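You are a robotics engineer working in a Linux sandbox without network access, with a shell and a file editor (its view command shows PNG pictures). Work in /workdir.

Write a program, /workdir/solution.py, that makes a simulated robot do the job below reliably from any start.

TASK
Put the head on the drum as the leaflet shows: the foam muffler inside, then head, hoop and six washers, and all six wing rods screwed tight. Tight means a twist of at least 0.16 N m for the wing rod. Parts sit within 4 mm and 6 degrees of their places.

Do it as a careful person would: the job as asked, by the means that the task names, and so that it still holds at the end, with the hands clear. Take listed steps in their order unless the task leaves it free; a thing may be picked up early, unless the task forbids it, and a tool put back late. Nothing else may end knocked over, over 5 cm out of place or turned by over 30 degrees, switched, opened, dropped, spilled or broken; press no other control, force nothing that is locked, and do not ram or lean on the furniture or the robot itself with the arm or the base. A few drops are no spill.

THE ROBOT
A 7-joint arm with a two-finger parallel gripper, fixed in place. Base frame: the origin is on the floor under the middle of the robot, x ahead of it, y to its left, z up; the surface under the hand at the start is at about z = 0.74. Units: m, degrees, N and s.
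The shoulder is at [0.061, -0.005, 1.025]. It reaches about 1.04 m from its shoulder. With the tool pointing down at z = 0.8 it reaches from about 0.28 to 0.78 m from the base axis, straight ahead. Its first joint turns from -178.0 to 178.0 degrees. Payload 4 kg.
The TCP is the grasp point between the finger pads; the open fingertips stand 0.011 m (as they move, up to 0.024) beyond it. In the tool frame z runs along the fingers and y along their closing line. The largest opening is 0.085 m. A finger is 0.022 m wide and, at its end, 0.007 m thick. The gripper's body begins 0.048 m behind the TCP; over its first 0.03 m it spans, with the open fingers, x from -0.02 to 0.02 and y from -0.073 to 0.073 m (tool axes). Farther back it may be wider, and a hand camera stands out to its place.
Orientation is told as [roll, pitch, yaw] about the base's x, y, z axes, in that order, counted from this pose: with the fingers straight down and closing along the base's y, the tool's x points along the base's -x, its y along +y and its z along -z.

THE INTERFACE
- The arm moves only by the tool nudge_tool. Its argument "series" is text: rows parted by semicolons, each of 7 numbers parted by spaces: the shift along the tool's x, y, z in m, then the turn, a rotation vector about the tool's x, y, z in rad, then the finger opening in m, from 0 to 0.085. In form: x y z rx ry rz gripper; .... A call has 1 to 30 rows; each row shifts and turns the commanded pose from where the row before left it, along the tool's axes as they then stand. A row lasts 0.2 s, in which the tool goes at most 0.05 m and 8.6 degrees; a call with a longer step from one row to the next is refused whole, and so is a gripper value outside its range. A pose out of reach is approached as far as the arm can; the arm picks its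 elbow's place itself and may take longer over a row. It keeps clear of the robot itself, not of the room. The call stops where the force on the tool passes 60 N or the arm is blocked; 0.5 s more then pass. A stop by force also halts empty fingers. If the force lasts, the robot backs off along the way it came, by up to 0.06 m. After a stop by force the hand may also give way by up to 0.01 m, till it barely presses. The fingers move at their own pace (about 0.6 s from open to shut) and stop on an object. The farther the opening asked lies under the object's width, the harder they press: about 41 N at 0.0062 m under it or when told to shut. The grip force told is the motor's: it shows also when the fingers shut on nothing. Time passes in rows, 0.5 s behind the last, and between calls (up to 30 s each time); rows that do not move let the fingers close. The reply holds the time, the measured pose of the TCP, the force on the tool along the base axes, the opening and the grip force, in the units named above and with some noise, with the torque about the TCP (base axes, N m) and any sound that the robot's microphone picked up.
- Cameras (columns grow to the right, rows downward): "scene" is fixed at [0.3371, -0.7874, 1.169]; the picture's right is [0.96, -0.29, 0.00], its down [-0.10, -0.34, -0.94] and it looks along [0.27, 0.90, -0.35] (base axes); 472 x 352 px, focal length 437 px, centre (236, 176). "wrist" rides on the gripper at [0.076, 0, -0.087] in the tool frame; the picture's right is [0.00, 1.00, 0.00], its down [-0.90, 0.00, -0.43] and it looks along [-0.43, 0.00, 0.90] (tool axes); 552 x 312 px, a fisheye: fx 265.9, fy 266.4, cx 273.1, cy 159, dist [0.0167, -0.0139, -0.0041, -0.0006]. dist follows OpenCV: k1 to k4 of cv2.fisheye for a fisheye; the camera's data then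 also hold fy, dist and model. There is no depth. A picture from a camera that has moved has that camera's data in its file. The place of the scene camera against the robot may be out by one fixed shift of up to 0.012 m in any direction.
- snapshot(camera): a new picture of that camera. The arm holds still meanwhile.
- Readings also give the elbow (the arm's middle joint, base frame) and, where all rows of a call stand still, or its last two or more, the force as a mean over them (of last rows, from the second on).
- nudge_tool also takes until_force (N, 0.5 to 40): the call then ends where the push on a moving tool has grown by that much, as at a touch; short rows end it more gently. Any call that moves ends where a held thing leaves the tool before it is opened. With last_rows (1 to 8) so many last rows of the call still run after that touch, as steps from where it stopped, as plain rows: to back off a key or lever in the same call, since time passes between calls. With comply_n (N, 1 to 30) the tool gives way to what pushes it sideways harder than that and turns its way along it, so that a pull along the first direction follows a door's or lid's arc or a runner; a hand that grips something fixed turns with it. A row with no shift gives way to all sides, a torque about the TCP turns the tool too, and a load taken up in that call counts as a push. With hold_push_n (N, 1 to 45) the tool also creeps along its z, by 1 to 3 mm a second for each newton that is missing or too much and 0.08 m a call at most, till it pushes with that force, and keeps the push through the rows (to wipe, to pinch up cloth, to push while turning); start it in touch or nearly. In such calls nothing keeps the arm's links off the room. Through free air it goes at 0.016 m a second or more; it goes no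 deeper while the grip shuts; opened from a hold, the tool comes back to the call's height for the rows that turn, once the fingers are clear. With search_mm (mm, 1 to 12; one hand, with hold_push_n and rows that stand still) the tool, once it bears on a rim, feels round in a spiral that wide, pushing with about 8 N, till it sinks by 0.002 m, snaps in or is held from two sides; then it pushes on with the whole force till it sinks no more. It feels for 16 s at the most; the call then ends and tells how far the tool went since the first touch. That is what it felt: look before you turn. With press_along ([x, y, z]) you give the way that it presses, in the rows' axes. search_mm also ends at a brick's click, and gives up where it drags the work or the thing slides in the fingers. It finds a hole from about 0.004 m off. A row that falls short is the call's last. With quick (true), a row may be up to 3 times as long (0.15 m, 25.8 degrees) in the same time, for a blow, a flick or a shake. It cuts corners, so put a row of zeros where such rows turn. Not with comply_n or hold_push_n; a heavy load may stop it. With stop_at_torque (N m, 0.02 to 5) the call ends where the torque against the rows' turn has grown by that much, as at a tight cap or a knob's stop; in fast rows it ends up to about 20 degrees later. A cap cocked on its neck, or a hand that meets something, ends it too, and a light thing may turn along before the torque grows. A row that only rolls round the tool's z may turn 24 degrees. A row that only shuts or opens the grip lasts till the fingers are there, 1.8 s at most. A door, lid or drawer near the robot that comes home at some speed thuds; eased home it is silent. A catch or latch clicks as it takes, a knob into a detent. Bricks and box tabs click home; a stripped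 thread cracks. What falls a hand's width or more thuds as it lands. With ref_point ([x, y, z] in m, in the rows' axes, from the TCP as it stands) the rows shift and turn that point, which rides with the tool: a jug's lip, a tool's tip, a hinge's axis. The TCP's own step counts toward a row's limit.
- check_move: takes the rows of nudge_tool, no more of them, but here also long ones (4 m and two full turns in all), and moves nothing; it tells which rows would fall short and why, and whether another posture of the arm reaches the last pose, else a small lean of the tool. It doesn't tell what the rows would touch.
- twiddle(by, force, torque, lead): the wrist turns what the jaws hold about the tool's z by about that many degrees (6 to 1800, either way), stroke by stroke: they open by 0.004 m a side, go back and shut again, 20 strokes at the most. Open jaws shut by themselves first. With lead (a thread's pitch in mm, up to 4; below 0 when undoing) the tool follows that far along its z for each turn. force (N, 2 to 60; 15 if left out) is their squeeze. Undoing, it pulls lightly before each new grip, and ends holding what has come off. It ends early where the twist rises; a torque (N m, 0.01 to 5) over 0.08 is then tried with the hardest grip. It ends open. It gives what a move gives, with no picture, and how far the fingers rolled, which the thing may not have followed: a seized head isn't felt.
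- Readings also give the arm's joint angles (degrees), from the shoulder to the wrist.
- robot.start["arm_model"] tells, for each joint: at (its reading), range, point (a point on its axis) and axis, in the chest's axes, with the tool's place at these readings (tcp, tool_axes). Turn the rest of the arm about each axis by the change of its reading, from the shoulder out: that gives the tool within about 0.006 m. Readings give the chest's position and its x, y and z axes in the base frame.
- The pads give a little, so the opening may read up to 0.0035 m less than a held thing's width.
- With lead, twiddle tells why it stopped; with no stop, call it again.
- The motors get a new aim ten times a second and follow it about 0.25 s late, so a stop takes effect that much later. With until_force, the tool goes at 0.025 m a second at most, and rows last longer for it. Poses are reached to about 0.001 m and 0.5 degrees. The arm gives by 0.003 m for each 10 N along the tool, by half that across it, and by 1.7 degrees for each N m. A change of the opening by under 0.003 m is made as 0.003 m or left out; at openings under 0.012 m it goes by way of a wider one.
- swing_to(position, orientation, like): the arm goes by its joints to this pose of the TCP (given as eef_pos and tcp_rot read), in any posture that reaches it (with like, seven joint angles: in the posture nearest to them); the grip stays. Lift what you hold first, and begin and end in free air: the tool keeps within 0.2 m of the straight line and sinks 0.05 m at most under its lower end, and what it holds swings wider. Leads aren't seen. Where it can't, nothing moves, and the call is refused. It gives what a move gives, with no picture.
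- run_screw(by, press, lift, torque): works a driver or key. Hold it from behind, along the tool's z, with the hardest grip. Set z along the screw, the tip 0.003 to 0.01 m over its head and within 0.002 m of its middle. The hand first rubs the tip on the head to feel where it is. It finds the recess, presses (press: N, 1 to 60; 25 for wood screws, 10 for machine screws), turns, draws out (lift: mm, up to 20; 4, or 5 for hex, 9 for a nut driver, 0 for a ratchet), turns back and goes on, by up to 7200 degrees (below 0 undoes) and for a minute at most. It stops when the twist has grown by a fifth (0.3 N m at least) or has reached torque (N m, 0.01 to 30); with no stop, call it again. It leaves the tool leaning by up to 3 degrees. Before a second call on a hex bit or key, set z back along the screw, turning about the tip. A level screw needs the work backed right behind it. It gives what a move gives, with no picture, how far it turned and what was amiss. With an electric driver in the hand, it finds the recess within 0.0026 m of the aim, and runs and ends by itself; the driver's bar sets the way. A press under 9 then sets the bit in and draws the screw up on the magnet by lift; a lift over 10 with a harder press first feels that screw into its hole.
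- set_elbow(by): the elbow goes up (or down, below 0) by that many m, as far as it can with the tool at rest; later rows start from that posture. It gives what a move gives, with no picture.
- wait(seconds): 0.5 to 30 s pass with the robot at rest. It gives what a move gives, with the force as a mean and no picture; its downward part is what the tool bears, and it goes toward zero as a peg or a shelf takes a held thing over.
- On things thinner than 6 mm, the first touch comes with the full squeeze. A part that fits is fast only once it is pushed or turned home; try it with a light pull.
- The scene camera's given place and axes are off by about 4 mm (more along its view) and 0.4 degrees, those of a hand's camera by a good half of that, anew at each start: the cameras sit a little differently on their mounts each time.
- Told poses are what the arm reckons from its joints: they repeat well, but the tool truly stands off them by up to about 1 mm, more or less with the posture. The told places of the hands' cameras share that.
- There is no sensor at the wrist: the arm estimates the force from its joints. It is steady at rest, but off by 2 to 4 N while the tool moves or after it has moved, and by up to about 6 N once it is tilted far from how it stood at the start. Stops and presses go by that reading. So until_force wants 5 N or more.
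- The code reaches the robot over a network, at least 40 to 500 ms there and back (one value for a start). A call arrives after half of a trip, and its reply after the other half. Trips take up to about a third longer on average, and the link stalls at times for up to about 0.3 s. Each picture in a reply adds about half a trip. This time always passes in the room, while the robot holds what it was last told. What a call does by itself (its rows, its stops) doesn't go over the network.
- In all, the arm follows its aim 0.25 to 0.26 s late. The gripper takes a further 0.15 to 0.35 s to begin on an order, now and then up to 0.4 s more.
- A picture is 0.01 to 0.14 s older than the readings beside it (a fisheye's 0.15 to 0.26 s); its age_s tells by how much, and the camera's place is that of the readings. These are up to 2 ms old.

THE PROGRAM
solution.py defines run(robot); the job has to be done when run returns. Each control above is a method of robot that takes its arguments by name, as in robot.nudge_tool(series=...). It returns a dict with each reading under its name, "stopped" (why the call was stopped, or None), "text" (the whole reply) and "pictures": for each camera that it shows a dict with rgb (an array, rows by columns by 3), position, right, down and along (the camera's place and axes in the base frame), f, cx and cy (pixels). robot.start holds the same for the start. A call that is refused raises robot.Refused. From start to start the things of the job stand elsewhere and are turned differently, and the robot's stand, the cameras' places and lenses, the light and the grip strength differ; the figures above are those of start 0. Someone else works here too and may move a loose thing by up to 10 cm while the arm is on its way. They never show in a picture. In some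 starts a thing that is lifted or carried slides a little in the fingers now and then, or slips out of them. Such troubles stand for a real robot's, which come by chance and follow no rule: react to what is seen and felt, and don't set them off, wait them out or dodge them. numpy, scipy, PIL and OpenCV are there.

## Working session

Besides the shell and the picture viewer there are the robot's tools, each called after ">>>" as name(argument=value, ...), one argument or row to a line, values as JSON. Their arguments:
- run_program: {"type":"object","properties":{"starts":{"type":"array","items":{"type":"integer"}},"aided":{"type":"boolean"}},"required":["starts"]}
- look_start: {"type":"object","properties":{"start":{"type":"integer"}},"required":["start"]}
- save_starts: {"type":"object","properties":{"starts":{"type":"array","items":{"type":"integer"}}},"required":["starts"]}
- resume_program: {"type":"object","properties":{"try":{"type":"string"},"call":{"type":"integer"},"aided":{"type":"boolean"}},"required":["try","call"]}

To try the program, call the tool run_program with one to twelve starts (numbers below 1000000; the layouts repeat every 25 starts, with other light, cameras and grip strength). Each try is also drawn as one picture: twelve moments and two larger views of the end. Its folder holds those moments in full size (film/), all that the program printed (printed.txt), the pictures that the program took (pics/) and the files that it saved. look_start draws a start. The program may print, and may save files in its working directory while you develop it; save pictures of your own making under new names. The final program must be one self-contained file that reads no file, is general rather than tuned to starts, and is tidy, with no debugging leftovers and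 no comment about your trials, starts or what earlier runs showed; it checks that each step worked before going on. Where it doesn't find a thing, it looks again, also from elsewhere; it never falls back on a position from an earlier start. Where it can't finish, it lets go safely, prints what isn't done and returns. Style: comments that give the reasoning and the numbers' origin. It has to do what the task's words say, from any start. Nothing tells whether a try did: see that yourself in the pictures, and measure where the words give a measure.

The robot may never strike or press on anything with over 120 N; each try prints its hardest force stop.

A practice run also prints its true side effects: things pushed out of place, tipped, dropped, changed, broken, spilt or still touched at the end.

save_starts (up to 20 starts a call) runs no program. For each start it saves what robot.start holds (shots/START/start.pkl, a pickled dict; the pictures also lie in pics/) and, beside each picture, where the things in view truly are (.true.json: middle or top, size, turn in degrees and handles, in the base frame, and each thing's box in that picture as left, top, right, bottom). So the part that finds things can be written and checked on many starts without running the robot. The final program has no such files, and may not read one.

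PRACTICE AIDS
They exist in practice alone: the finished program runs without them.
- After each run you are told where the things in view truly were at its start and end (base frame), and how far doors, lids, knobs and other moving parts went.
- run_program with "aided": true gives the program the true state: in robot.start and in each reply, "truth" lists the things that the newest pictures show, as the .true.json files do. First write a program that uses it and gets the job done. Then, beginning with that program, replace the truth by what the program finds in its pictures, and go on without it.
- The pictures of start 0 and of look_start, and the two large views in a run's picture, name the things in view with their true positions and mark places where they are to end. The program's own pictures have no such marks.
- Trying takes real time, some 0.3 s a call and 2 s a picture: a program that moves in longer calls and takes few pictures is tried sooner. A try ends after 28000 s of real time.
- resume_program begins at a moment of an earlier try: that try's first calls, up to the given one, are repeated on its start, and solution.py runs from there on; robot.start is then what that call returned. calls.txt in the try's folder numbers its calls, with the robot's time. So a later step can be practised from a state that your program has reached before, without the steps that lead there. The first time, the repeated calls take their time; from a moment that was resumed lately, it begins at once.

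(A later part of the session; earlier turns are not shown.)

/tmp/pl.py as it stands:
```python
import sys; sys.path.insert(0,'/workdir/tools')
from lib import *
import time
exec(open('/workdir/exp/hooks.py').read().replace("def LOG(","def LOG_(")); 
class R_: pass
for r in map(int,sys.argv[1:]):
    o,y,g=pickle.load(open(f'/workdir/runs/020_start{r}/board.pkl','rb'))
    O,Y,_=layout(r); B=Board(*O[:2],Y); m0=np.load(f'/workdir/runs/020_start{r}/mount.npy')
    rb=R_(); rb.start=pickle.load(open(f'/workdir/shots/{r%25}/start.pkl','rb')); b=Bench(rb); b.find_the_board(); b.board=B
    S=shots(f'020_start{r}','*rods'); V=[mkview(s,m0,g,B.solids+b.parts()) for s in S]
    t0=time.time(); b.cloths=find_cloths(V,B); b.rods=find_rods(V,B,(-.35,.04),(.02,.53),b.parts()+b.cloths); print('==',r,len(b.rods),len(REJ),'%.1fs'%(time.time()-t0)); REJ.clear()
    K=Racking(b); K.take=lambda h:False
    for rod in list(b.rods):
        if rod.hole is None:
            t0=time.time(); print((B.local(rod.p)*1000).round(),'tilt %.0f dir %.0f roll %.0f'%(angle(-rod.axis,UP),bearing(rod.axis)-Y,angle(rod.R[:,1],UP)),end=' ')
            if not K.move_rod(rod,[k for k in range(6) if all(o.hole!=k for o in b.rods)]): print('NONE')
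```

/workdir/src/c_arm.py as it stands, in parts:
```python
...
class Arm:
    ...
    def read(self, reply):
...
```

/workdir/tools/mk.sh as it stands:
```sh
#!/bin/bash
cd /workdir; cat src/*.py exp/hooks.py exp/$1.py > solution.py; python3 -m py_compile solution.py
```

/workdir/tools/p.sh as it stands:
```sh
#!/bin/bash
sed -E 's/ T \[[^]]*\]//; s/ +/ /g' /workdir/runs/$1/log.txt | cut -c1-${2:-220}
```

```bash
cd /workdir; cat > tools/lib.py.new <<'EOF'
import pickle,glob,sys,json
for f in sorted(glob.glob('/workdir/src/*.py'))+['/workdir/exp/hooks.py']: exec(compile(open(f).read(),f,'exec'))
LOG=print
EOF
sed -n '5,$p' tools/lib.py >> tools/lib.py.new; mv tools/lib.py.new tools/lib.py; sed -i '/exp\/hooks.py/d' /tmp/pl.py; time python3 /tmp/pl.py 100 102 115 121 2>&1 | cut -c1-230
```

```text
== 100 5 1 1.8s
[-178.  263.  744.] tilt 98 dir -163 roll 172 PLAN relay w 0.0045 merit 6.9 lean 7 theta 105 cam 1.0 way [0. 0. 1.] inner [-0.0382 -0.      0.0286] hole None heading 158 cost 63  cpu 6
[-205.  377.  744.] tilt 94 dir 127 roll 4 PLAN direct w 0.032 merit 4.0 lean 4 theta 90 cam -1.0 way [0. 0. 1.] inner [0.0075 0.     0.0205] hole 4 heading -0 cost 33  cpu 7
[-175.  115.  753.] tilt 80 dir 103 roll 36 PLAN direct w 0.032 merit 2.6 lean 34 theta 75 cam 1.0 way [0. 0. 1.] inner [-0.0055  0.      0.0237] hole 0 heading 75 cost 31  cpu 8
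[-160.  291.  795.] tilt 14 dir 163 roll 77 PLAN direct w 0.032 merit 7.3 lean 4 theta 15 cam -0.3 way [0. 0. 1.] inner [-0.0001 -0.      0.022 ] hole 0 heading -30 cost 10  cpu 9
== 102 5 0 1.6s
[-177.  351.  745.] tilt 97 dir -165 roll 173 PLAN relay w 0.0045 merit 6.9 lean 7 theta 90 cam 1.0 way [0. 0. 1.] inner [-0.0395  0.      0.0184] hole None heading 106 cost 47  cpu 15
[-219.  213.  744.] tilt 94 dir 57 roll 176 PLAN direct w 0.032 merit 5.8 lean 34 theta 60 cam 0.9 way [0. 0. 1.] inner [-0.0056  0.      0.0218] hole 1 heading -60 cost 18  cpu 16
[-160.  128.  760.] tilt 91 dir 95 roll 10 PLAN direct w 0.032 merit 6.0 lean 47 theta 45 cam 0.7 way [0. 0. 1.] inner [-0.0016  0.      0.0199] hole 1 heading -75 cost 15  cpu 18
[-164.  366.  770.] tilt 60 dir 125 roll 74 PLAN relay w 0.0045 merit 6.7 lean 19 theta 75 cam -1.0 way [0. 0. 1.] inner [ 0.0362 -0.      0.0122] hole None heading -84 cost 31  cpu 20
[-195.  448.  744.] tilt 97 dir -149 roll 173 PLAN relay w 0.0045 merit 6.9 lean 8 theta 105 cam 1.0 way [0. 0. 1.] inner [-0.0382 -0.      0.0286] hole None heading -101 cost 67  cpu 22
== 115 6 0 1.9s
[-84. 166. 758.] tilt 96 dir -18 roll 171 PLAN direct w 0.032 merit 3.1 lean 22 theta 75 cam 1.0 way [0. 0. 1.] inner [-0.0075 -0.      0.0237] hole 3 heading -15 cost 17  cpu 27
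[-207.  314.  742.] tilt 96 dir 96 roll 174 PLAN relay w 0.0045 merit 6.2 lean 17 theta 90 cam -1.0 way [0. 0. 1.] inner [ 0.0455 -0.      0.0224] hole None heading -101 cost 51  cpu 29
[-176.  380.  751.] tilt 80 dir 124 roll 142 PLAN relay w 0.0045 merit 6.6 lean 8 theta 75 cam -1.0 way [0. 0. 1.] inner [ 0.0382 -0.      0.0132] hole None heading -42 cost 28  cpu 30
[-229.  320.  748.] tilt 85 dir 92 roll 24 PLAN relay w 0.0045 merit 5.8 lean 13 theta 75 cam -1.0 way [0. 0. 1.] inner [0.0362 0.     0.0142] hole None heading -46 cost 33  cpu 31
[-192.  277.  743.] tilt 99 dir -85 roll 9 PLAN relay w 0.0045 merit 6.8 lean 17 theta 90 cam -1.0 way [0. 0. 1.] inner [ 0.0395 -0.      0.0204] hole None heading 65 cost 62  cpu 34
[-161.  368.  810.] tilt 10 dir 61 roll 94 PLAN direct w 0.032 merit 7.6 lean 10 theta 0 cam -0.0 way [0. 0. 1.] inner [0.    0.    0.018] hole 1 heading -102 cost 6  cpu 38
== 121 4 0 1.5s
[-169.  260.  756.] tilt 77 dir -171 roll 13 PLAN direct w 0.032 merit 5.1 lean 2 theta 75 cam 1.0 way [0. 0. 1.] inner [-0.0075 -0.      0.0217] hole 1 heading -30 cost 17  cpu 42
[-178.  303.  750.] tilt 81 dir 136 roll 146 PLAN relay w 0.0045 merit 6.9 lean 7 theta 75 cam 1.0 way [0. 0. 1.] inner [-0.0382 -0.      0.0122] hole None heading 96 cost 20  cpu 43
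[-48. 143. 759.] tilt 96 dir 35 roll 7 PLAN relay w 0.0045 merit 6.8 lean 7 theta 90 cam -1.0 way [0. 0. 1.] inner [ 0.0375 -0.      0.0224] hole None heading 56 cost 42  cpu 46
[-185.  421.  745.] tilt 95 dir 50 roll 7 NONE
real	0m47.242s
user	0m46.559s
sys	0m0.789s
```

```bash
cd /workdir; tools/mk.sh r1
```

```text
(no output)
```

>>> run_program(
  starts=[100,102,105,106,115,121],
  aided=true,
)

```text
start 100: the program ran to its end; ended at 258 s after 157 calls; force stops 0; side effects: tom rod is still touched; picture: runs/021_start100/film.png
truly, at the start (base frame, m): drum head middle [0.73, 0.36, 0.794], turned -90.0 degrees; foam muffler middle [0.507, -0.07, 0.77], turned 41.0 degrees; sleeve washer middle [0.566, -0.115, 0.773], turned -90.0 degrees; drum hoop middle [0.733, -0.23, 0.769], turned -90.0 degrees; sleeve washer middle [0.566, -0.16, 0.773], turned -90.0 degrees; sleeve washer middle [0.566, -0.25, 0.773], turned -90.0 degrees; sleeve washer middle [0.566, -0.205, 0.773], turned -90.0 degrees; sleeve washer middle [0.566, -0.295, 0.773], turned -90.0 degrees; sleeve washer middle [0.566, -0.34, 0.773], turned -90.0 degrees; wing rod middle [0.506, 0.319, 0.747], turned -73.0 degrees; wing rod middle [0.488, 0.46, 0.747], turned 39.0 degrees; wing rod middle [0.46, 0.469, 0.75], turned 120.0 degrees; wing rod middle [0.527, 0.203, 0.748], turned 19.0 degrees; wing rod middle [0.543, 0.356, 0.772], turned -91.0 degrees; wing rod middle [0.566, 0.282, 0.79], turned 0.0 degrees
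truly, at the end (base frame, m): drum head middle [0.73, 0.36, 0.794], turned -90.0 degrees; foam muffler middle [0.507, -0.07, 0.77], turned 41.0 degrees; sleeve washer middle [0.566, -0.115, 0.773], turned -90.0 degrees; drum hoop middle [0.733, -0.23, 0.769], turned -90.0 degrees; sleeve washer middle [0.566, -0.16, 0.773], turned -90.0 degrees; sleeve washer middle [0.566, -0.25, 0.773], turned -90.0 degrees; sleeve washer middle [0.566, -0.205, 0.773], turned -90.0 degrees; sleeve washer middle [0.566, -0.295, 0.773], turned -90.0 degrees; sleeve washer middle [0.566, -0.34, 0.773], turned -90.0 degrees; wing rod middle [0.459, 0.316, 0.747], turned 67.0 degrees; wing rod middle [0.488, 0.461, 0.981], turned 36.0 degrees; wing rod middle [0.468, 0.474, 0.747], turned -171.0 degrees; wing rod middle [0.452, 0.149, 0.747], turned -125.0 degrees; wing rod middle [0.566, 0.236, 0.79], turned 30.0 degrees; wing rod middle [0.566, 0.282, 0.79], turned 0.0 degrees; purple towel middle [0.536, 0.623, 0.761], its own corners [[0.523, 0.538, 0.744], [0.46, 0.608, 0.745], [0.437, 0.758, 0.719], [0.712, 0.68, 0.748]], 35% lying open
solution.py:1186: UserWarning: Gimbal lock detected. Setting third angle to zero since it is not possible to uniquely determine all angles.
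  self.arm.travel(p, R, self.solids())

start 102: the program ran to its end; ended at 636 s after 417 calls; force stops 0; side effects: none; picture: runs/021_start102/film.png
truly, at the start (base frame, m): drum head middle [0.68, 0.36, 0.794], turned -90.0 degrees; foam muffler middle [0.503, -0.045, 0.784], turned -100.0 degrees; sleeve washer middle [0.516, -0.115, 0.773], turned -90.0 degrees; drum hoop middle [0.683, -0.23, 0.769], turned -90.0 degrees; sleeve washer middle [0.516, -0.16, 0.773], turned -90.0 degrees; sleeve washer middle [0.516, -0.25, 0.773], turned -90.0 degrees; sleeve washer middle [0.516, -0.205, 0.773], turned -90.0 degrees; sleeve washer middle [0.516, -0.295, 0.773], turned -90.0 degrees; sleeve washer middle [0.516, -0.34, 0.773], turned -90.0 degrees; wing rod middle [0.453, 0.299, 0.747], turned -34.0 degrees; wing rod middle [0.458, 0.411, 0.747], turned -77.0 degrees; wing rod middle [0.482, 0.448, 0.758], turned -90.0 degrees; wing rod middle [0.495, 0.218, 0.761], turned 5.0 degrees; wing rod middle [0.442, 0.5, 0.747], turned -59.0 degrees; wing rod middle [0.54, 0.311, 0.764], turned -84.0 degrees; drum work board middle [0.658, 0.065, 0.769], turned -90.0 degrees
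truly, at the end (base frame, m): drum head middle [0.68, 0.36, 0.794], turned -90.0 degrees; foam muffler middle [0.503, -0.045, 0.784], turned -100.0 degrees; sleeve washer middle [0.516, -0.115, 0.773], turned -90.0 degrees; drum hoop middle [0.683, -0.23, 0.769], turned -90.0 degrees; sleeve washer middle [0.516, -0.16, 0.773], turned -90.0 degrees; sleeve washer middle [0.516, -0.25, 0.773], turned -90.0 degrees; sleeve washer middle [0.516, -0.205, 0.773], turned -90.0 degrees; sleeve washer middle [0.516, -0.295, 0.773], turned -90.0 degrees; sleeve washer middle [0.516, -0.34, 0.773], turned -90.0 degrees; wing rod middle [0.516, 0.423, 0.79], turned 15.0 degrees; wing rod middle [0.516, 0.47, 0.79], turned 45.0 degrees; wing rod middle [0.517, 0.283, 0.79], turned -116.0 degrees; wing rod middle [0.516, 0.234, 0.79], turned 179.0 degrees; wing rod middle [0.516, 0.33, 0.79], turned -103.0 degrees; wing rod middle [0.54, 0.311, 0.764], turned -84.0 degrees; drum work board middle [0.658, 0.065, 0.769], turned -90.0 degrees

start 105: the program ran to its end; ended at 304 s after 195 calls; force stops 0; side effects: tom rod is still touched; picture: runs/021_start105/film.png
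truly, at the start (base frame, m): drum head middle [0.226, 0.806, 0.794], turned -45.0 degrees; foam muffler middle [0.409, 0.4, 0.784], turned -135.0 degrees; sleeve washer middle [0.446, 0.354, 0.773], turned -45.0 degrees; drum hoop middle [0.646, 0.391, 0.769], turned -45.0 degrees; sleeve washer middle [0.478, 0.323, 0.773], turned -45.0 degrees; sleeve washer middle [0.542, 0.259, 0.773], turned -45.0 degrees; sleeve washer middle [0.51, 0.291, 0.773], turned -45.0 degrees; sleeve washer middle [0.573, 0.227, 0.773], turned -45.0 degrees; sleeve washer middle [0.605, 0.195, 0.773], turned -45.0 degrees; wing rod middle [0.118, 0.655, 0.789], turned -58.0 degrees; wing rod middle [0.037, 0.701, 0.751], turned -23.0 degrees; wing rod middle [0.071, 0.622, 0.747], turned 70.0 degrees; wing rod middle [0.183, 0.534, 0.747], turned -74.0 degrees; wing rod middle [0.017, 0.803, 0.757], turned 25.0 degrees; wing rod middle [0.194, 0.656, 0.761], turned -148.0 degrees; drum work board middle [0.419, 0.582, 0.769], turned -45.0 degrees
truly, at the end (base frame, m): drum head middle [0.226, 0.806, 0.794], turned -45.0 degrees; foam muffler middle [0.409, 0.4, 0.784], turned -135.0 degrees; sleeve washer middle [0.446, 0.354, 0.773], turned -45.0 degrees; drum hoop middle [0.646, 0.391, 0.769], turned -45.0 degrees; sleeve washer middle [0.478, 0.323, 0.773], turned -45.0 degrees; sleeve washer middle [0.542, 0.259, 0.773], turned -45.0 degrees; sleeve washer middle [0.51, 0.291, 0.773], turned -45.0 degrees; sleeve washer middle [0.573, 0.227, 0.773], turned -45.0 degrees; sleeve washer middle [0.605, 0.195, 0.773], turned -45.0 degrees; wing rod middle [0.199, 0.602, 0.79], turned 166.0 degrees; wing rod middle [0.037, 0.701, 0.98], turned -23.0 degrees; wing rod middle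 [0.033, 0.596, 0.747], turned 30.0 degrees; wing rod middle [0.153, 0.498, 0.747], turned 106.0 degrees; wing rod middle [0.017, 0.803, 0.757], turned 25.0 degrees; wing rod middle [0.194, 0.656, 0.761], turned -148.0 degrees; purple towel middle [-0.097, 0.855, 0.761], its own corners [[-0.046, 0.786, 0.744], [-0.14, 0.791, 0.745], [-0.263, 0.88, 0.719], [-0.013, 1.02, 0.748]], 35% lying open

start 106: the program ran to its end; ended at 167 s after 98 calls; force stops 0; side effects: tom rod is still touched; picture: runs/021_start106/film.png
truly, at the start (base frame, m): drum head middle [0.806, -0.226, 0.794], turned -135.0 degrees; foam muffler middle [0.534, -0.172, 0.77], turned 3.0 degrees; sleeve washer middle [0.354, -0.446, 0.773], turned -135.0 degrees; drum hoop middle [0.391, -0.646, 0.769], turned -135.0 degrees; sleeve washer middle [0.322, -0.478, 0.773], turned -135.0 degrees; sleeve washer middle [0.259, -0.542, 0.773], turned -135.0 degrees; sleeve washer middle [0.291, -0.51, 0.773], turned -135.0 degrees; sleeve washer middle [0.227, -0.573, 0.773], turned -135.0 degrees; sleeve washer middle [0.195, -0.605, 0.773], turned -135.0 degrees; wing rod middle [0.594, -0.083, 0.747], turned 108.0 degrees; wing rod middle [0.71, 0.017, 0.747], turned -68.0 degrees; wing rod middle [0.735, -0.066, 0.79], turned -45.0 degrees; wing rod middle [0.602, -0.199, 0.79], turned -45.0 degrees; wing rod middle [0.661, -0.071, 0.747], turned -87.0 degrees; wing rod middle [0.591, -0.15, 0.747], turned 104.0 degrees
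truly, at the end (base frame, m): drum head middle [0.806, -0.226, 0.794], turned -135.0 degrees; foam muffler middle [0.534, -0.173, 0.77], turned 3.0 degrees; sleeve washer middle [0.354, -0.446, 0.773], turned -135.0 degrees; drum hoop middle [0.391, -0.646, 0.769], turned -135.0 degrees; sleeve washer middle [0.322, -0.478, 0.773], turned -135.0 degrees; sleeve washer middle [0.259, -0.542, 0.773], turned -135.0 degrees; sleeve washer middle [0.291, -0.51, 0.773], turned -135.0 degrees; sleeve washer middle [0.227, -0.573, 0.773], turned -135.0 degrees; sleeve washer middle [0.195, -0.605, 0.773], turned -135.0 degrees; wing rod middle [0.594, -0.083, 0.747], turned 108.0 degrees; wing rod middle [0.71, 0.017, 0.747], turned -68.0 degrees; wing rod middle [0.735, -0.066, 0.79], turned -45.0 degrees; wing rod middle [0.602, -0.199, 0.79], turned -45.0 degrees; wing rod middle [0.581, -0.063, 0.98], turned -87.0 degrees; wing rod middle [0.592, -0.154, 0.747], turned 113.0 degrees; drum work board middle [0.582, -0.419, 0.769], turned -135.0 degrees

start 115: the program ran to its end; ended at 603 s after 337 calls; force stops 0; side effects: none; picture: runs/021_start115/film.png
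truly, at the start (base frame, m): drum head middle [0.68, 0.46, 0.794], turned -90.0 degrees; foam muffler middle [0.526, 0.065, 0.784], turned -90.0 degrees; sleeve washer middle [0.516, -0.015, 0.773], turned -90.0 degrees; drum hoop middle [0.683, -0.13, 0.769], turned -90.0 degrees; sleeve washer middle [0.516, -0.06, 0.773], turned -90.0 degrees; sleeve washer middle [0.516, -0.15, 0.773], turned -90.0 degrees; sleeve washer middle [0.516, -0.105, 0.773], turned -90.0 degrees; sleeve washer middle [0.516, -0.195, 0.773], turned -90.0 degrees; sleeve washer middle [0.516, -0.24, 0.773], turned -90.0 degrees; wing rod middle [0.429, 0.509, 0.746], turned -177.0 degrees; wing rod middle [0.497, 0.532, 0.789], turned 83.0 degrees; wing rod middle [0.47, 0.565, 0.748], turned -139.0 degrees; wing rod middle [0.598, 0.323, 0.761], turned -108.0 degrees; wing rod middle [0.45, 0.501, 0.747], turned 6.0 degrees; wing rod middle [0.469, 0.417, 0.747], turned 6.0 degrees; drum work board middle [0.658, 0.165, 0.769], turned -90.0 degrees
truly, at the end (base frame, m): drum head middle [0.68, 0.46, 0.794], turned -90.0 degrees; foam muffler middle [0.526, 0.065, 0.784], turned -90.0 degrees; sleeve washer middle [0.516, -0.015, 0.773], turned -90.0 degrees; drum hoop middle [0.683, -0.13, 0.769], turned -90.0 degrees; sleeve washer middle [0.516, -0.06, 0.773], turned -90.0 degrees; sleeve washer middle [0.516, -0.15, 0.773], turned -90.0 degrees; sleeve washer middle [0.516, -0.105, 0.773], turned -90.0 degrees; sleeve washer middle [0.516, -0.195, 0.773], turned -90.0 degrees; sleeve washer middle [0.516, -0.24, 0.773], turned -90.0 degrees; wing rod middle [0.515, 0.523, 0.79], turned -90.0 degrees; wing rod middle [0.515, 0.382, 0.79], turned -58.0 degrees; wing rod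 middle [0.516, 0.334, 0.79], turned -1.0 degrees; wing rod middle [0.516, 0.476, 0.79], turned 55.0 degrees; wing rod middle [0.516, 0.57, 0.79], turned 76.0 degrees; wing rod middle [0.517, 0.428, 0.79], turned -102.0 degrees; drum work board middle [0.658, 0.165, 0.769], turned -90.0 degrees

start 121: the program ran to its end; ended at 498 s after 309 calls; force stops 0; side effects: none; picture: runs/021_start121/film.png
truly, at the start (base frame, m): drum head middle [0.68, 0.46, 0.794], turned -90.0 degrees; foam muffler middle [0.533, 0.067, 0.784], turned -89.0 degrees; sleeve washer middle [0.516, -0.015, 0.773], turned -90.0 degrees; drum hoop middle [0.683, -0.13, 0.769], turned -90.0 degrees; sleeve washer middle [0.516, -0.06, 0.773], turned -90.0 degrees; sleeve washer middle [0.516, -0.15, 0.773], turned -90.0 degrees; sleeve washer middle [0.516, -0.105, 0.773], turned -90.0 degrees; sleeve washer middle [0.516, -0.195, 0.773], turned -90.0 degrees; sleeve washer middle [0.516, -0.24, 0.773], turned -90.0 degrees; wing rod middle [0.49, 0.606, 0.747], turned -40.0 degrees; wing rod middle [0.462, 0.485, 0.747], turned -128.0 degrees; wing rod middle [0.465, 0.422, 0.75], turned -82.0 degrees; wing rod middle [0.475, 0.041, 0.752], turned -100.0 degrees; wing rod middle [0.516, 0.476, 0.79], turned 0.0 degrees; wing rod middle [0.63, 0.322, 0.761], turned -55.0 degrees
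truly, at the end (base frame, m): drum head middle [0.68, 0.46, 0.794], turned -90.0 degrees; foam muffler middle [0.533, 0.067, 0.784], turned -89.0 degrees; sleeve washer middle [0.516, -0.015, 0.773], turned -90.0 degrees; drum hoop middle [0.683, -0.13, 0.769], turned -90.0 degrees; sleeve washer middle [0.516, -0.06, 0.773], turned -90.0 degrees; sleeve washer middle [0.516, -0.195, 0.773], turned -90.0 degrees; sleeve washer middle [0.516, -0.24, 0.773], turned -90.0 degrees; wing rod middle [0.516, 0.382, 0.79], turned -134.0 degrees; wing rod middle [0.517, 0.428, 0.79], turned 43.0 degrees; wing rod middle [0.516, 0.335, 0.79], turned -140.0 degrees; wing rod middle [0.475, 0.041, 0.752], turned -100.0 degrees; wing rod middle [0.516, 0.476, 0.79], turned 0.0 degrees; wing rod middle [0.516, 0.523, 0.79], turned 75.0 degrees; drum work board middle [0.658, 0.165, 0.769], turned -90.0 degrees; drum shell middle [0.693, 0.165, 0.791], turned -90.0 degrees; drum leaflet middle [0.942, 0.185, 0.873], turned -91.0 degrees
```

```bash
cd /workdir; tools/p.sh 021_start100 190 | grep -v "^ *round\|muffler"; tools/p.sh 021_start105 190 | tail -22; tools/p.sh 021_start106 190 | tail -22
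```

```text
SWING plan [-25. 19. 0. 94. -1. 56. 4.] got [-25. 29. 1. 106. -3. 34. 6.]
cal 15 0.14098691839587094 [ 0.0019 -0.0008 0.0027 -0.0046 0.0034 0.0016 0.0076 0.0038 0.1863]
aligned 16
survey shot 12 t 54.2 cpu 7
 rod [-220 395 747] hole None tilt 99 m 389 s 0.68 err [-0.4 1.7 0.4] tilt 96 yaw 1
 rod [-202 254 747] hole None tilt 96 m 365 s 0.63 err [-0.2 0.8 -0. ] tilt 96 yaw 1
 rod [-181 138 747] hole None tilt 82 m 303 s 0.65 err [ 0.4 1.1 -0.7] tilt 80 yaw -1
 rod [-168 287 771] hole None tilt 19 m 118 s 0.60 err [-3.3 -2.8 -1.5] tilt 14 yaw 3
 rod [-142 217 790] hole 1 tilt 0 m 116 s 0.90 err [-0.3 1.5 -0.5] tilt 0 yaw 1
 rod [-249 403 750] hole None tilt 75 m 213 s 0.63 err [-1. 0.6 -0.2] tilt 75 yaw -1
study shot 15 t 67.9 cpu 8
 rod [-165 291 771] hole None tilt 13 m 271 s 0.82 err [-0.2 1.2 -1.1] tilt 14 yaw 1
 rod [-202 254 749] hole None tilt 94 m 419 s 0.55 err [0.3 1.1 1.8] tilt 96 yaw 0
 rod [-142 217 790] hole 1 tilt 0 m 71 s 0.77 err [ 0.1 1.4 -0.5] tilt 0 yaw -0
 rod [-220 394 748] hole None tilt 90 m 406 s 0.59 err [-0.3 0.4 1.4] tilt 96 yaw -2
PLAN direct w 0.007 merit 7.5 lean 13 theta 0 cam 0.0 way [0. 0. 1.] inner [ 0. -0. 0.025] hole 0 heading 97 cost -5 cpu 10
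 down floor 0.0010 off [ 0.0006 0.0005 -0.0004] | p [0.5543 0.3533 0.8196] err [0.6 0.5 4.6] F [-0.4 0.9 6.2] op 0.0148 0.1 q [ 40 60 26 55 -33 80 -105] t 80.3 
 shut | p [0.5537 0.3533 0.8187] err [0. 0.5 3.7] F [-2.7 -0.7 5.2] op 0.007 29.0 q [ 40 60 26 56 -33 80 -105] t 81.5 
 lifted | p [0.5537 0.3524 0.8913] err [ 0. -0.4 1.3] F [-0.8 0.2 0.3] op 0.007 28.7 q [ 40 56 28 50 -32 88 -107] t 83.4 
 in hand shot 16 true-model [-1.5 -2.8 1.3] tilt 16/14
 hover share 0.84 tip moved [ 0.0003 0.0001 -0. ] hole 0.89 moved [-0. -0. 0.] miss [-0. -0.0006 0. ]
 in hand shot 17 true-model [ 1.2 -0.8 -0.5] tilt 1/0
 probe 0 0 depth 0.0166 | p [0.5661 0.2364 0.8584] err [ 0.1 0.3 -0.6] F [-0.7 -0.9 1.2] op 0.0066 28.4 q [28 44 6 78 -5 59 9] t 93.6 
study shot 20 t 108.6 cpu 11
 rod [-202 253 747] hole None tilt 94 m 394 s 0.60 err [-0.1 0.5 0.2] tilt 96 yaw -0
 REJ [-142 217 790] hole 1 tilt 0 m 22 s 0.61 err [-0.1 1.2 -0.5] tilt 0 yaw 4
 REJ [-142 217 790] hole 1 tilt 0 m 23 s 0.69 err [-0. 1.5 -0.5] tilt 0 yaw -0
PLAN relay w 0.0045 merit 6.9 lean 4 theta 90 cam -1.0 way [0. 0. 1.] inner [0.0395 0. 0.0184] hole None heading -20 cost 63 cpu 14
 down floor 0.0014 off [-0.0004 0.0001 -0.001 ] | p [0.4935 0.3159 0.7656] err [0. 0. 0.] F [-1.8 -1.2 1.4] op 0.0152 0.0 q [ 50 53 28 82 -29 56 3] t 119.2 STOP stopped in row 10: the force 
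 shut | p [0.4935 0.316 0.7664] err [ 0. 0.1 -0.6] F [-1.9 -1.3 0.7] op 0.0047 26.6 q [ 50 53 28 82 -28 56 3] t 121.2 
 lifted | p [0.4939 0.3159 0.8372] err [-0. 0.1 0.6] F [-1.2 -0.6 1. ] op 0.0047 25.7 q [ 51 48 30 79 -25 64 0] t 123.1 
 in hand shot 21 true-model [ 1.1 -0.4 -0.3] tilt 95/94
study shot 24 t 147.8 cpu 16
 rod [-181 137 747] hole None tilt 78 m 422 s 0.62 err [ 0.3 -0. -0.9] tilt 80 yaw 1
 REJ [-142 170 790] hole 0 tilt 0 m 24 s 0.76 err [ 0.3 -0.1 -0.5] tilt 0 yaw -1
 REJ [-142 170 790] hole 0 tilt 0 m 24 s 0.76 err [ 0.3 -0.1 -0.5] tilt 0 yaw -1
PLAN direct w 0.032 merit 2.2 lean 33 theta 75 cam 1.0 way [0. 0. 1.] inner [0.0005 0. 0.0237] hole 2 heading -45 cost 32 cpu 17
 down floor -0.0000 off [-0.0001 0.0004 0.0011] | p [0.5203 0.174 0.7734] err [0. 0. 0.] F [-0.9 -1.8 1.2] op 0.0398 0.0 q [ 5 44 -22 130 -28 -29 123] t 157.9 STOP stopped in row 9: the forc
 shut | p [0.521 0.175 0.7835] err [0.7 1. 9.3] F [-5.8 -2.3 15.7] op 0.0129 28.6 q [ 4 43 -23 131 -28 -29 122] t 160.0 
 lifted | p [0.5175 0.172 0.8421] err [-2.9 -1.6 -0.2] F [-1.6 -1.5 0.9] op 0.0402 0.1 q [ 5 32 -21 132 -30 -21 122] t 164.6 
 in hand shot 25 true-model [ 40.2 34.2 -28.2] tilt 0/78
SWING plan [ -5. 8. -25. 114. -171. -36. 169.] got [ 14. 25. -4. 128. -136. -4. 134.]
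study shot 28 t 185.9 cpu 18
 rod [-187 137 748] hole None tilt 81 m 410 s 0.61 err [-1.1 0.5 0.4] tilt 80 yaw 1
PLAN relay w 0.0045 merit 6.2 lean 25 theta 105 cam -1.0 way [0. 0. 1.] inner [ 0.0342 -0. 0.0326] hole None heading 163 cost 44 cpu 19
 down floor 0.0005 off [0.0003 0.0002 0.0003] | p [0.51 0.2195 0.7685] err [0. 0. 0.] F [-0.4 0.4 2.5] op 0.0152 0.4 q [ 42 47 2 100 -140 -39 43] t 198.0 STOP stopped in row 9: the force on 
 shut | p [0.5102 0.2194 0.7687] err [ 0.2 -0.1 -0.3] F [0.2 0.1 1.5] op 0.0047 25.8 q [ 42 46 2 101 -140 -38 43] t 199.9 
 lifted | p [0.5092 0.2192 0.8369] err [-0.5 -0.1 -1.3] F [-2.3 -1.5 -0.7] op 0.0047 25.5 q [ 39 39 -3 99 -143 -47 49] t 202.6 
 in hand shot 29 true-model [ 0.5 -0.8 -0.2] tilt 80/82
SWING plan [ 36. 23. -25. 94. -155. -44. 147.] got [ 51. 40. -4. 109. -132. -11. 120.]
study shot 32 t 238.4 cpu 21
 rod [-221 394 749] hole None tilt 96 m 425 s 0.63 err [-1.9 0.6 1.8] tilt 96 yaw 1
 rod [-248 403 751] hole None tilt 73 m 242 s 0.42 err [-0.2 0.2 1.5] tilt 75 yaw -25
PLAN direct w 0.032 merit 2.1 lean 6 theta 90 cam -1.0 way [0. 0. 1.] inner [ 0.0095 -0. 0.0195] hole 3 heading -15 cost 25 cpu 22
 down floor 0.0013 off [ 0.0001 -0. -0.0017] | p [0.4982 0.447 0.7648] err [ 0.1 -0. 3.6] F [-3.4 -1.8 6.4] op 0.0413 1.5 q [ 25 68 -45 60 -142 -66 66] t 252.5 
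 shut | p [0.4995 0.4462 0.7663] err [ 1.4 -0.8 5.1] F [-3. -2.6 8.7] op 0.0324 29.0 q [ 25 68 -45 60 -142 -67 67] t 253.7 
 lifted | p [0.498 0.4473 0.8357] err [-0.1 0.3 -0.8] F [-1.5 -0.8 -0.7] op 0.0324 28.5 q [ 25 63 -47 58 -144 -74 67] t 255.6 
 in hand shot 33 true-model [ 1.9 1.4 -1.7] tilt 95/96
Traceback (most recent call last):
 File "solution.py", line 1491, in run
 b.find_the_board(); b.calibrate(); b.survey(); Racking(b).run(); b.survey()
 ~~~~~~~~~~~~~~^^
 File "solution.py", line 1449, in run
 if self.move_rod(rod, holes, force):
 ~~~~~~~~~~~~~^^^^^^^^^^^^^^^^^^^
 File "solution.py", line 1412, in move_rod
 if self.stand(hold, k, pose):
 ~~~~~~~~~~^^^^^^^^^^^^^^^
 File "solution.py", line 1363, in stand
 bench.go(p + UP * hover, R)
 ~~~~~~~~^^^^^^^^^^^^^^^^^^^
 File "solution.py", line 1186, in go
 self.arm.travel(p, R, self.solids())
 ~~~~~~~~~~~~~~~^^^^^^^^^^^^^^^^^^^^^
 File "solution.py", line 392, in travel
 self.swing(high, R, last)
 ~~~~~~~~~~^^^^^^^^^^^^^^^
 File "solution.py", line 337, in swing
 self.read(self.robot.swing_to(position=[float(x) for x in p], orientation=[float(x) for x in rpy],
 ~~~~~~~~~~~~~~~~~~~^^^^^^^^^^^^^^^^^^^^^^^^^^^^^^^^^^^^^^^^^^^^^^^^^^^^^^^^^^^^^^^^^^^^^
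Refused: it found no way there; nothing moved

END racked 2 of 5 t 258.4 cpu 22
 File "solution.py", line 1363, in stand
 bench.go(p + UP * hover, R)
 ~~~~~~~~^^^^^^^^^^^^^^^^^^^
 File "solution.py", line 1186, in go
 self.arm.travel(p, R, self.solids())
 ~~~~~~~~~~~~~~~^^^^^^^^^^^^^^^^^^^^^
 File "solution.py", line 392, in travel
 self.swing(high, R, last)
 ~~~~~~~~~~^^^^^^^^^^^^^^^
 File "solution.py", line 337, in swing
 self.read(self.robot.swing_to(position=[float(x) for x in p], orientation=[float(x) for x in rpy],
 ~~~~~~~~~~~~~~~~~~~^^^^^^^^^^^^^^^^^^^^^^^^^^^^^^^^^^^^^^^^^^^^^^^^^^^^^^^^^^^^^^^^^^^^^
 like=[float(x) for x in q]))
 ^^^^^^^^^^^^^^^^^^^^^^^^^^^
 return self._answer()
 ~~~~~~~~~~~~^^
Refused: it found no way there; nothing moved

END racked 1 of 4 t 304.1 cpu 50
 File "solution.py", line 1363, in stand
 bench.go(p + UP * hover, R)
 ~~~~~~~~^^^^^^^^^^^^^^^^^^^
 File "solution.py", line 1186, in go
 self.arm.travel(p, R, self.solids())
 ~~~~~~~~~~~~~~~^^^^^^^^^^^^^^^^^^^^^
 File "solution.py", line 392, in travel
 self.swing(high, R, last)
 ~~~~~~~~~~^^^^^^^^^^^^^^^
 File "solution.py", line 337, in swing
 self.read(self.robot.swing_to(position=[float(x) for x in p], orientation=[float(x) for x in rpy],
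 ~~~~~~~~~~~~~~~~~~~^^^^^^^^^^^^^^^^^^^^^^^^^^^^^^^^^^^^^^^^^^^^^^^^^^^^^^^^^^^^^^^^^^^^^
 like=[float(x) for x in q]))
 ^^^^^^^^^^^^^^^^^^^^^^^^^^^
 return self._answer()
 ~~~~~~~~~~~~^^
Refused: it found no way there; nothing moved

END racked 2 of 6 t 166.2 cpu 14
```

```bash
cd /workdir; for s in 102 115 121; do echo == $s; tools/p.sh 021_start$s 200 | grep "PLAN\|SWING\|hover\|probe\|shut\|no plan\|END\|in hand" | sed -E 's/\| p \[[^]]*\]//; s/way \[[^]]*\]//; s/inner \[[^]]*\]//' | cut -c1-150; done
```

```text
== 102
SWING plan [-17. 30. -0. 75. 12. 76. -98.] got [-15. 28. 4. 63. 10. 89. -94.]
SWING plan [-29. 7. 0. 109. -13. 65. 99.] got [-30. 15. -1. 119. -16. 48. 104.]
no plan [-0.1227 0.2695 0.771 ]
PLAN relay w 0.0045 merit 6.7 lean 20 theta 75 cam 1.0   hole None heading -61 cost 22 cpu 14
 shut  err [-0. -0.3 -0.4] F [-0.6 -1. 0.5] op 0.0049 26.4 q [53 55 -8 76 35 49 48] t 102.9 
 in hand shot 19 true-model [0.1 0.3 0.4] tilt 60/59
no plan [-0.1221 0.2693 0.7732]
PLAN relay w 0.0045 merit 6.9 lean 5 theta 90 cam -1.0   hole None heading -89 cost 68 cpu 22
 shut  err [ 0.1 -0.1 -0.1] F [-1. 0.1 0.6] op 0.0049 27.2 q [ 51 52 13 79 -19 52 -16] t 154.4 
 in hand shot 26 true-model [ 1.6 -0.3 -0.5] tilt 96/94
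no plan [-0.122 0.269 0.7775]
PLAN direct w 0.032 merit 5.0 lean 50 theta 45 cam 0.7   hole 0 heading 90 cost 14 cpu 29
 shut  err [-1. -0.6 -0.3] F [-1.9 -1.6 0.9] op 0.0319 29.6 q [-20 57 -20 101 -45 46 139] t 207.9 
 in hand shot 33 true-model [0.3 0.9 0.2] tilt 95/95
 hover share 0.91 tip moved [ 0.0006 -0.0004 -0.0001] hole 0.11 moved [-0.0001 0.0004 0.0006] miss [-0.0002 0.0008 0. ]
 in hand shot 34 true-model [ 0.4 -1.2 -1.8] tilt 1/0
 probe 0 0 depth 0.0159  err [-0.4 0.3 0.1] F [-1.5 -2.6 0.9] op 0.0319 29.9 q [ 7 43 11 105 -67 60 -38] t 222.7 
no plan [-0.1229 0.2694 0.7712]
PLAN relay w 0.0045 merit 6.9 lean 6 theta 105 cam 1.0   hole None heading -126 cost 52 cpu 36
 shut  err [ 0.1 0. -0. ] F [-1.1 0.7 0.7] op 0.0049 27.4 q [ 37 59 -34 74 40 54 132] t 267.2 
 in hand shot 41 true-model [ 0.3 0.5 -0.5] tilt 95/99
no plan [-0.1225 0.2688 0.7741]
PLAN direct w 0.032 merit 4.0 lean 21 theta 75 cam 1.0   hole 5 heading -30 cost 19 cpu 41
 shut  err [-0.4 0. -0.2] F [-1.9 -2. 1.5] op 0.0319 29.8 q [ 33 38 -3 124 -16 -4 36] t 315.7 
 in hand shot 48 true-model [ -3.5 -19.7 -67.4] tilt 96/95
no plan [-0.1221 0.27 0.7771]
PLAN direct w 0.032 merit 5.3 lean 38 theta 60 cam 0.9   hole 4 heading 105 cost 14 cpu 46
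 shut  err [ 0.5 -1.2 0.5] F [ 0.2 -1.4 0.1] op 0.0319 29.8 q [ 62 45 12 138 -30 -35 -18] t 356.1 
 in hand shot 55 true-model [-0.2 0.3 -2.2] tilt 96/98
 hover share 0.61 tip moved [-0.0004 0.0007 0.0002] hole 0.00 moved [0.0001 0.0003 0.0008] miss [0.0008 0.0003 0. ]
 in hand shot 56 true-model [-0.5 1.2 0.6] tilt 2/0
 probe 0 0 depth 0.0166  err [ 0.3 -0.8 -0.6] F [-3.3 -1.6 1.2] op 0.0319 29.7 q [-12 74 -55 83 -12 40 -77] t 372.2 
SWING plan [29. 20. -0. 91. 1. 56. -4.] got [29. 25. -0. 99. 1. 45. -4.]
no plan [-0.1232 0.2697 0.7707]
PLAN direct w 0.032 merit 4.5 lean 52 theta 45 cam 0.7   hole 5 heading 135 cost 16 cpu 51
 shut  err [ 0. 0.3 -0.3] F [ 0. -0.4 3. ] op 0.0319 29.9 q [115 78 64 97 -19 37 -78] t 419.0 
 in hand shot 63 true-model [ 0.6 -0.1 -0.7] tilt 96/96
SWING plan [ 25. 64. -0. 23. -44. 105. -77.] got [ 25. 64. -0. 21. -44. 106. -79.]
 hover share 0.69 tip moved [-0.0019 -0.0009 0.0005] hole 0.22 moved [-0.0003 0.0003 0.0006] miss [0.002 0.0002 0. ]
 in hand shot 64 true-model [-0.8 -0.2 -0.7] tilt 3/0
 probe 0 0 depth 0.0162  err [-0.5 0.1 -0.2] F [-2. -1.3 0.5] op 0.0319 29.5 q [ 25 71 0 38 -42 90 -64] t 436.1 
no plan [-0.1226 0.2691 0.7731]
PLAN direct w 0.032 merit 4.9 lean 20 theta 75 cam 1.0   hole 1 heading -30 cost 27 cpu 55
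 shut  err [-0.1 -0.6 0.2] F [-0.6 -1.9 3.4] op 0.0319 29.4 q [ 45 35 11 139 -10 -12 -25] t 478.6 
 in hand shot 71 true-model [-0.4 -0.9 0.4] tilt 96/95
 hover share 0.51 tip moved [0.0003 0.0022 0.0002] hole 0.00 moved [-0. -0. -0.] miss [ 0.0003 -0.0021 0. ]
 in hand shot 72 true-model [0.7 0.6 0.3] tilt 1/0
 probe 0 0 depth 0.0158  err [-1. 0.5 0.2] F [ 2.6 -0.5 1.5] op 0.0319 29.6 q [ 86 67 28 100 61 57 27] t 493.3 
no plan [-0.1226 0.2691 0.7723]
SWING plan [ 31. 1. -0. 115. 0. 62. -5.] got [ 24. 24. -9. 133. 11. 22. -16.]
PLAN direct w 0.032 merit 4.1 lean 9 theta 90 cam -1.0   hole 2 heading -15 cost 34 cpu 58
 shut  err [-0.1 -0.1 0.2] F [-0.9 -0.8 2. ] op 0.0319 29.9 q [ 24 33 9 133 -53 10 -92] t 547.1 
 in hand shot 79 true-model [ 0.2 -0.2 -0.6] tilt 94/98
 hover share 0.75 tip moved [ 0.0036 -0.002 0.0005] hole 0.00 moved [ 0. -0. 0.] miss [-0.0042 0.0023 0. ]
 in hand shot 80 true-model [ 0.5 -0.3 -0.5] tilt 4/0
 probe 0 0 depth 0.0161  err [ 0.1 -0.5 -0.1] F [ 2.8 -2.5 2.3] op 0.0319 29.2 q [119 118 87 102 -33 32 -84] t 561.6 
SWING plan [29. 20. -0. 92. 1. 56. -4.] got [28. 20. -2. 90. 1. 58. -4.]
no plan [-0.1221 0.2686 0.7759]
END racked 3 of 4 t 635.5 cpu 68
== 115
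SWING plan [-16. 9. 0. 107. -1. 52. 3.] got [-15. 21. 2. 120. -2. 27. 5.]
PLAN relay w 0.0045 merit 6.9 lean 8 theta 90 cam -1.0   hole None heading -9 cost 47 cpu 10
 shut  err [-0.6 0.3 3.4] F [-1.7 -0.9 4.2] op 0.0048 31.0 q [ 63 71 17 35 -8 74 -111] t 104.3 
 in hand shot 16 true-model [ 0.8 -1.3 1.1] tilt 80/82
PLAN direct w 0.032 merit 7.6 lean 2 theta 0 cam 0.0   hole 1 heading -33 cost -8 cpu 15
 shut  err [-0.1 0.4 0.1] F [-1.1 0.4 -0.4] op 0.032 33.4 q [ 43 66 -30 41 30 77 103] t 146.3 
 in hand shot 20 true-model [-0. 0.2 1.4] tilt 1/3
 hover share 0.65 tip moved [-0.0015 0.0004 0.0001] hole 1.00 moved [ 0.0001 -0.0003 0. ] miss [ 0.0015 -0.0007 0. ]
 in hand shot 21 true-model [-1. -0.3 1.2] tilt 1/0
 probe 0 0 depth 0.0167  err [-0.7 0.2 -0.7] F [ 0.8 0.3 -0.6] op 0.032 33.9 q [ 36 49 -8 68 7 63 -14] t 161.8 
PLAN direct w 0.032 merit 4.9 lean 22 theta 75 cam 1.0   hole 2 heading -15 cost 21 cpu 18
 shut  err [0.1 0.1 0.3] F [ 0.8 -0.2 -0.6] op 0.032 33.7 q [ 66 68 27 49 -10 82 -136] t 193.9 
 in hand shot 25 true-model [ 0.2 -0.3 0.2] tilt 96/98
 hover share 0.36 tip moved [0. 0. 0.] hole 0.00 moved [0. 0. 0.] miss [ 0.0003 -0.0003 0. ]
 in hand shot 26 true-model [-0.7 0.6 -0.2] tilt 2/0
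 probe 0 0 depth 0.0161  err [ 0.4 -0.1 -0.1] F [3.7 0.1 0.5] op 0.032 34.0 q [80 67 9 86 78 70 30] t 212.8 
PLAN direct w 0.032 merit 5.4 lean 21 theta 75 cam 1.0   hole 3 heading -30 cost 12 cpu 21
 shut  err [1.1 3. 3.6] F [-0.4 1.7 5.5] op 0.0324 33.8 q [ 54 52 19 84 7 36 -66] t 247.4 
 in hand shot 30 true-model [ 0.2 -1.1 -0.2] tilt 93/97
 hover share 0.38 tip moved [0. 0. 0.] hole 0.00 moved [0. 0. 0.] miss [0.0001 0. 0. ]
 in hand shot 31 true-model [ 1.1 0.8 -1.6] tilt 4/0
 probe 0 0 depth 0.0015  err [0. 0. 0.] F [2.5 0.4 0.2] op 0.0324 33.8 q [78 77 10 50 60 88 53] t 263.5 STOP stopped in row 4: the force on the tool c
 probe 2 0 depth -0.0011  err [0. 0. 0.] F [ 1.5 -0.1 -0.2] op 0.0324 33.2 q [78 76 10 51 61 87 53] t 267.3 STOP stopped in row 4: the force on the to
 probe -2 0 depth 0.0161  err [-0.2 -0.7 -0.1] F [ 2.7 -0.5 1.9] op 0.0324 33.9 q [78 79 10 49 60 88 52] t 271.7 
PLAN relay w 0.0045 merit 6.7 lean 10 theta 90 cam -1.0   hole None heading -106 cost 68 cpu 25
 shut  err [0.2 0. 1. ] F [1.3 1.1 1.5] op 0.0 27.6 q [ 69 58 28 72 -28 48 -121] t 306.1 
 in hand shot 35 true-model [ 0.5 -1.7 -69.7] tilt 96/94
SWING plan [ 32. 21. -25. 97. 19. 41. -21.] got [ 39. 28. -16. 106. 26. 24. -29.]
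PLAN relay w 0.0045 merit 6.9 lean 5 theta 90 cam 1.0   hole None heading 78 cost 28 cpu 29
 shut  err [ 0.2 -0.1 0.3] F [-0.3 0.7 -0.9] op 0.0048 30.7 q [ 38 65 -31 57 26 64 36] t 344.8 
 in hand shot 39 true-model [ 0.5 -0. 1.3] tilt 95/94
PLAN direct w 0.032 merit 4.9 lean 36 theta 60 cam 0.9   hole 4 heading -0 cost 16 cpu 31
 shut  err [ 2.3 -0.1 3.5] F [1.4 0. 2.5] op 0.0324 33.5 q [ 14 59 -41 100 24 8 32] t 383.5 
 in hand shot 43 true-model [-0.7 0.9 1. ] tilt 95/96
SWING plan [73. 43. -0. 81. 72. 60. 65.] got [72. 46. -0. 83. 75. 59. 61.]
 hover share 0.40 tip moved [0. 0. 0.] hole 0.78 moved [ 0.0003 -0. 0.0009] miss [0.0006 0.0002 0. ]
 in hand shot 44 true-model [ 0.2 0.1 -0.5] tilt 1/0
 probe 0 0 depth 0.0158  err [-0.6 -0.5 0.2] F [ 2.1 -0.3 -0.6] op 0.032 33.7 q [75 58 4 85 81 53 44] t 403.7 
PLAN direct w 0.032 merit 5.4 lean 21 theta 75 cam 1.0   hole 0 heading 90 cost 31 cpu 33
 shut  err [0.2 0. 0. ] F [-1.1 1.4 -0.6] op 0.032 34.4 q [ 13 52 -38 103 21 26 50] t 434.7 
 in hand shot 48 true-model [ 0. -0.6 0.4] tilt 95/96
SWING plan [ 2. 41. 0. 104. -83. 77. -35.] got [ 0. 58. -2. 104. -86. 74. -19.]
 hover share 0.30 tip moved [0. 0. 0.] hole 0.44 moved [-0. 0.0001 0.0007] miss [0.0001 0.0006 0. ]
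 in hand shot 49 true-model [0.2 0.4 0.6] tilt 1/0
 probe 0 0 depth 0.0172  err [ 0.5 -0.6 -1.2] F [ 0.8 2.3 -0.5] op 0.032 34.2 q [ 0 63 -2 102 -87 74 -16] t 457.9 
SWING plan [ 0. 1. -26. 121. -20. 40. 46.] got [ 17. 14. -10. 134. -42. 15. 71.]
PLAN relay w 0.0045 merit 6.9 lean 4 theta 90 cam 1.0   hole None heading 157 cost 22 cpu 36
 shut  err [-0.2 0.1 -0.6] F [ 0. 0. -0.4] op 0.0048 30.7 q [ 61 46 34 105 -44 39 6] t 497.3 
 in hand shot 53 true-model [0.8 0.5 0.1] tilt 96/92
SWING plan [ 2. 1. -25. 121. -20. 40. 46.] got [ 4. 29. -30. 138. -21. -5. 53.]
PLAN direct w 0.032 merit 4.9 lean 21 theta 75 cam 1.0   hole 5 heading -15 cost 83 cpu 37
 shut  err [0.8 0.3 3.5] F [-1.1 0.6 6.8] op 0.032 33.8 q [ 19 41 -20 124 -21 1 61] t 538.1 
 in hand shot 57 true-model [ 0.1 -0.5 1.8] tilt 95/96
 hover share 0.39 tip moved [0. 0. 0.] hole 0.00 moved [0. 0. 0.] miss [ 0.0006 -0.0003 0. ]
 in hand shot 58 true-model [ 0.5 -0.5 0.2] tilt 4/0
 probe 0 0 depth 0.0155  err [-0.1 0. 0.5] F [2.7 1.3 0.9] op 0.032 33.5 q [82 80 14 47 64 77 57] t 555.8 
END racked 5 of 5 t 602.2 cpu 42
== 121
SWING plan [-17. 8. 0. 108. -1. 52. 3.] got [-16. 20. 1. 121. -2. 26. 4.]
SWING plan [ 24. 17. -25. 102. -163. -39. 160.] got [ 23. 26. -28. 111. -144. -26. 142.]
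PLAN direct w 0.032 merit 5.6 lean 4 theta 75 cam 1.0   hole 0 heading -45 cost 41 cpu 9
 shut  err [ 0.5 -0.7 2.4] F [-1.4 -0.1 4.8] op 0.0319 25.0 q [ 54 55 14 72 -9 54 146] t 103.7 
 in hand shot 16 true-model [-0.3 0.2 0.9] tilt 75/72
 hover share 0.76 tip moved [-0.0008 0.0025 0.0006] hole 0.51 moved [ 0.0001 -0. 0.0004] miss [ 0.0008 -0.0025 0. ]
 in hand shot 17 true-model [-0.4 0.4 0.6] tilt 4/0
 probe 0 0 depth 0.0168  err [-0.2 0.7 -0.8] F [-4.6 4.7 3.5] op 0.0319 24.9 q [91 83 55 69 14 70 64] t 116.2 
SWING plan [47. 19. -1. 97. 4. 40. -8.] got [ 47. 21. -1. 100. 5. 35. -9.]
PLAN relay w 0.0045 merit 6.9 lean 7 theta 75 cam -1.0   hole None heading 112 cost 48 cpu 12
 shut  err [1.2 1.2 3.5] F [0. 1.9 3.2] op 0.0048 22.6 q [ 54 61 15 61 -23 62 -78] t 147.3 
 in hand shot 21 true-model [-0.1 -0.7 0.9] tilt 81/83
PLAN relay w 0.0045 merit 5.1 lean 28 theta 75 cam 1.0   hole None heading -40 cost 52 cpu 17
 shut  err [ 0.1 -0.2 -0.3] F [-2. 2.5 2.2] op 0.0 15.2 q [ 70 65 14 55 15 44 -23] t 186.7 
 in hand shot 25 true-model [ -0.7 -1.9 -71.4] tilt 96/97
PLAN direct w 0.032 merit 3.7 lean 54 theta 45 cam 0.7   hole 1 heading 135 cost 8 cpu 20
 shut  err [ 0.2 -0.2 -0.3] F [-2.2 0.4 1.9] op 0.0319 24.6 q [ 78 61 22 102 -19 -29 -15] t 216.1 
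 in hand shot 29 true-model [ 0. -0.1 0.2] tilt 94/99
 hover share 0.75 tip moved [-0.0011 -0.0004 0.0003] hole 1.00 moved [-0.0002 0.0003 0.0006] miss [0.0005 0.0009 0. ]
 in hand shot 30 true-model [-0.1 -0.4 0.9] tilt 5/0
 probe 0 0 depth 0.0162  err [ 0.5 -0.2 -0.2] F [-1.2 0.8 -2.4] op 0.0319 24.8 q [ 19 65 0 52 -39 88 -53] t 230.2 
PLAN relay w 0.0045 merit 6.8 lean 10 theta 90 cam 1.0   hole None heading 43 cost 23 cpu 24
 shut  err [1.4 0.8 1. ] F [0.7 2.2 1.5] op 0.0 20.0 q [30 56 0 66 0 48 4] t 257.8 
 in hand shot 34 true-model [ -0.2 1. -70.7] tilt 96/100
PLAN relay w 0.0045 merit 6.8 lean 8 theta 90 cam 1.0   hole None heading 77 cost 23 cpu 29
 shut  err [0.6 0.9 1.8] F [-1. 0.4 2.4] op 0.0 15.1 q [28 57 -1 64 0 51 9] t 285.8 
 in hand shot 38 true-model [ 0.7 -0.5 -69.9] tilt 96/98
PLAN relay w 0.0045 merit 6.7 lean 22 theta 75 cam -1.0   hole None heading -41 cost 66 cpu 33
 shut  err [-0.1 -0.1 -0.5] F [-1.9 0.8 -0.3] op 0.0048 22.4 q [ 50 55 36 86 -55 33 -133] t 320.7 
 in hand shot 42 true-model [-0. 0.3 -0.2] tilt 94/97
SWING plan [ 42. 15. -0. 100. 18. 64. 100.] got [ 44. 26. 2. 112. 24. 42. 91.]
PLAN direct w 0.032 merit 5.7 lean 53 theta 45 cam 0.7   hole 2 heading 135 cost 15 cpu 35
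 shut  err [2.6 0. 3.6] F [2.4 0.9 1.9] op 0.0319 25.0 q [ 8 62 -23 102 -63 37 149] t 373.4 
 in hand shot 46 true-model [-1.1 0.9 -1.2] tilt 95/98
 hover share 0.73 tip moved [-0.0002 0.0003 0.0001] hole 1.00 moved [-0.0002 0.0004 0.0007] miss [0.0004 0.0007 0. ]
 in hand shot 47 true-model [-1. 1. -0.1] tilt 3/0
 probe 0 0 depth -0.0004  err [0. 0. 0.] F [-2.1 0.3 -2.6] op 0.0319 24.8 q [ 27 66 14 47 -52 93 -55] t 387.1 STOP stopped in row 4: the force on the 
 probe 2 0 depth -0.0003  err [0. 0. 0.] F [-2.1 1.5 -3. ] op 0.0319 24.7 q [ 27 66 14 46 -52 94 -55] t 390.2 STOP stopped in row 4: the force on the 
 probe -2 0 depth 0.0160  err [-0.2 -0. 0. ] F [-0.8 0.6 -2.4] op 0.0319 24.8 q [ 27 67 14 47 -52 92 -54] t 394.1 
PLAN direct w 0.032 merit 4.9 lean 36 theta 60 cam 0.9   hole 4 heading -15 cost 16 cpu 37
 shut  err [ 0.7 -0.8 0.1] F [-2.4 1.2 4.3] op 0.0319 24.8 q [ 96 56 49 121 -9 20 -79] t 425.6 
 in hand shot 51 true-model [-0.9 0. -0.4] tilt 94/96
SWING plan [74. 53. -0. 61. 63. 77. 70.] got [74. 58. 1. 64. 64. 73. 63.]
 hover share 0.32 tip moved [0. 0. 0.] hole 0.89 moved [ 0.0003 -0.0001 0.0009] miss [ 0.0004 -0.0006 0. ]
 in hand shot 52 true-model [ 0.7 -1.1 0.7] tilt 2/0
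 probe 0 0 depth 0.0160  err [-0.1 0.7 -0. ] F [-1.8 3.2 5.2] op 0.0319 24.8 q [75 66 2 65 65 69 55] t 448.6 
END racked 5 of 6 t 497.7 cpu 44
```

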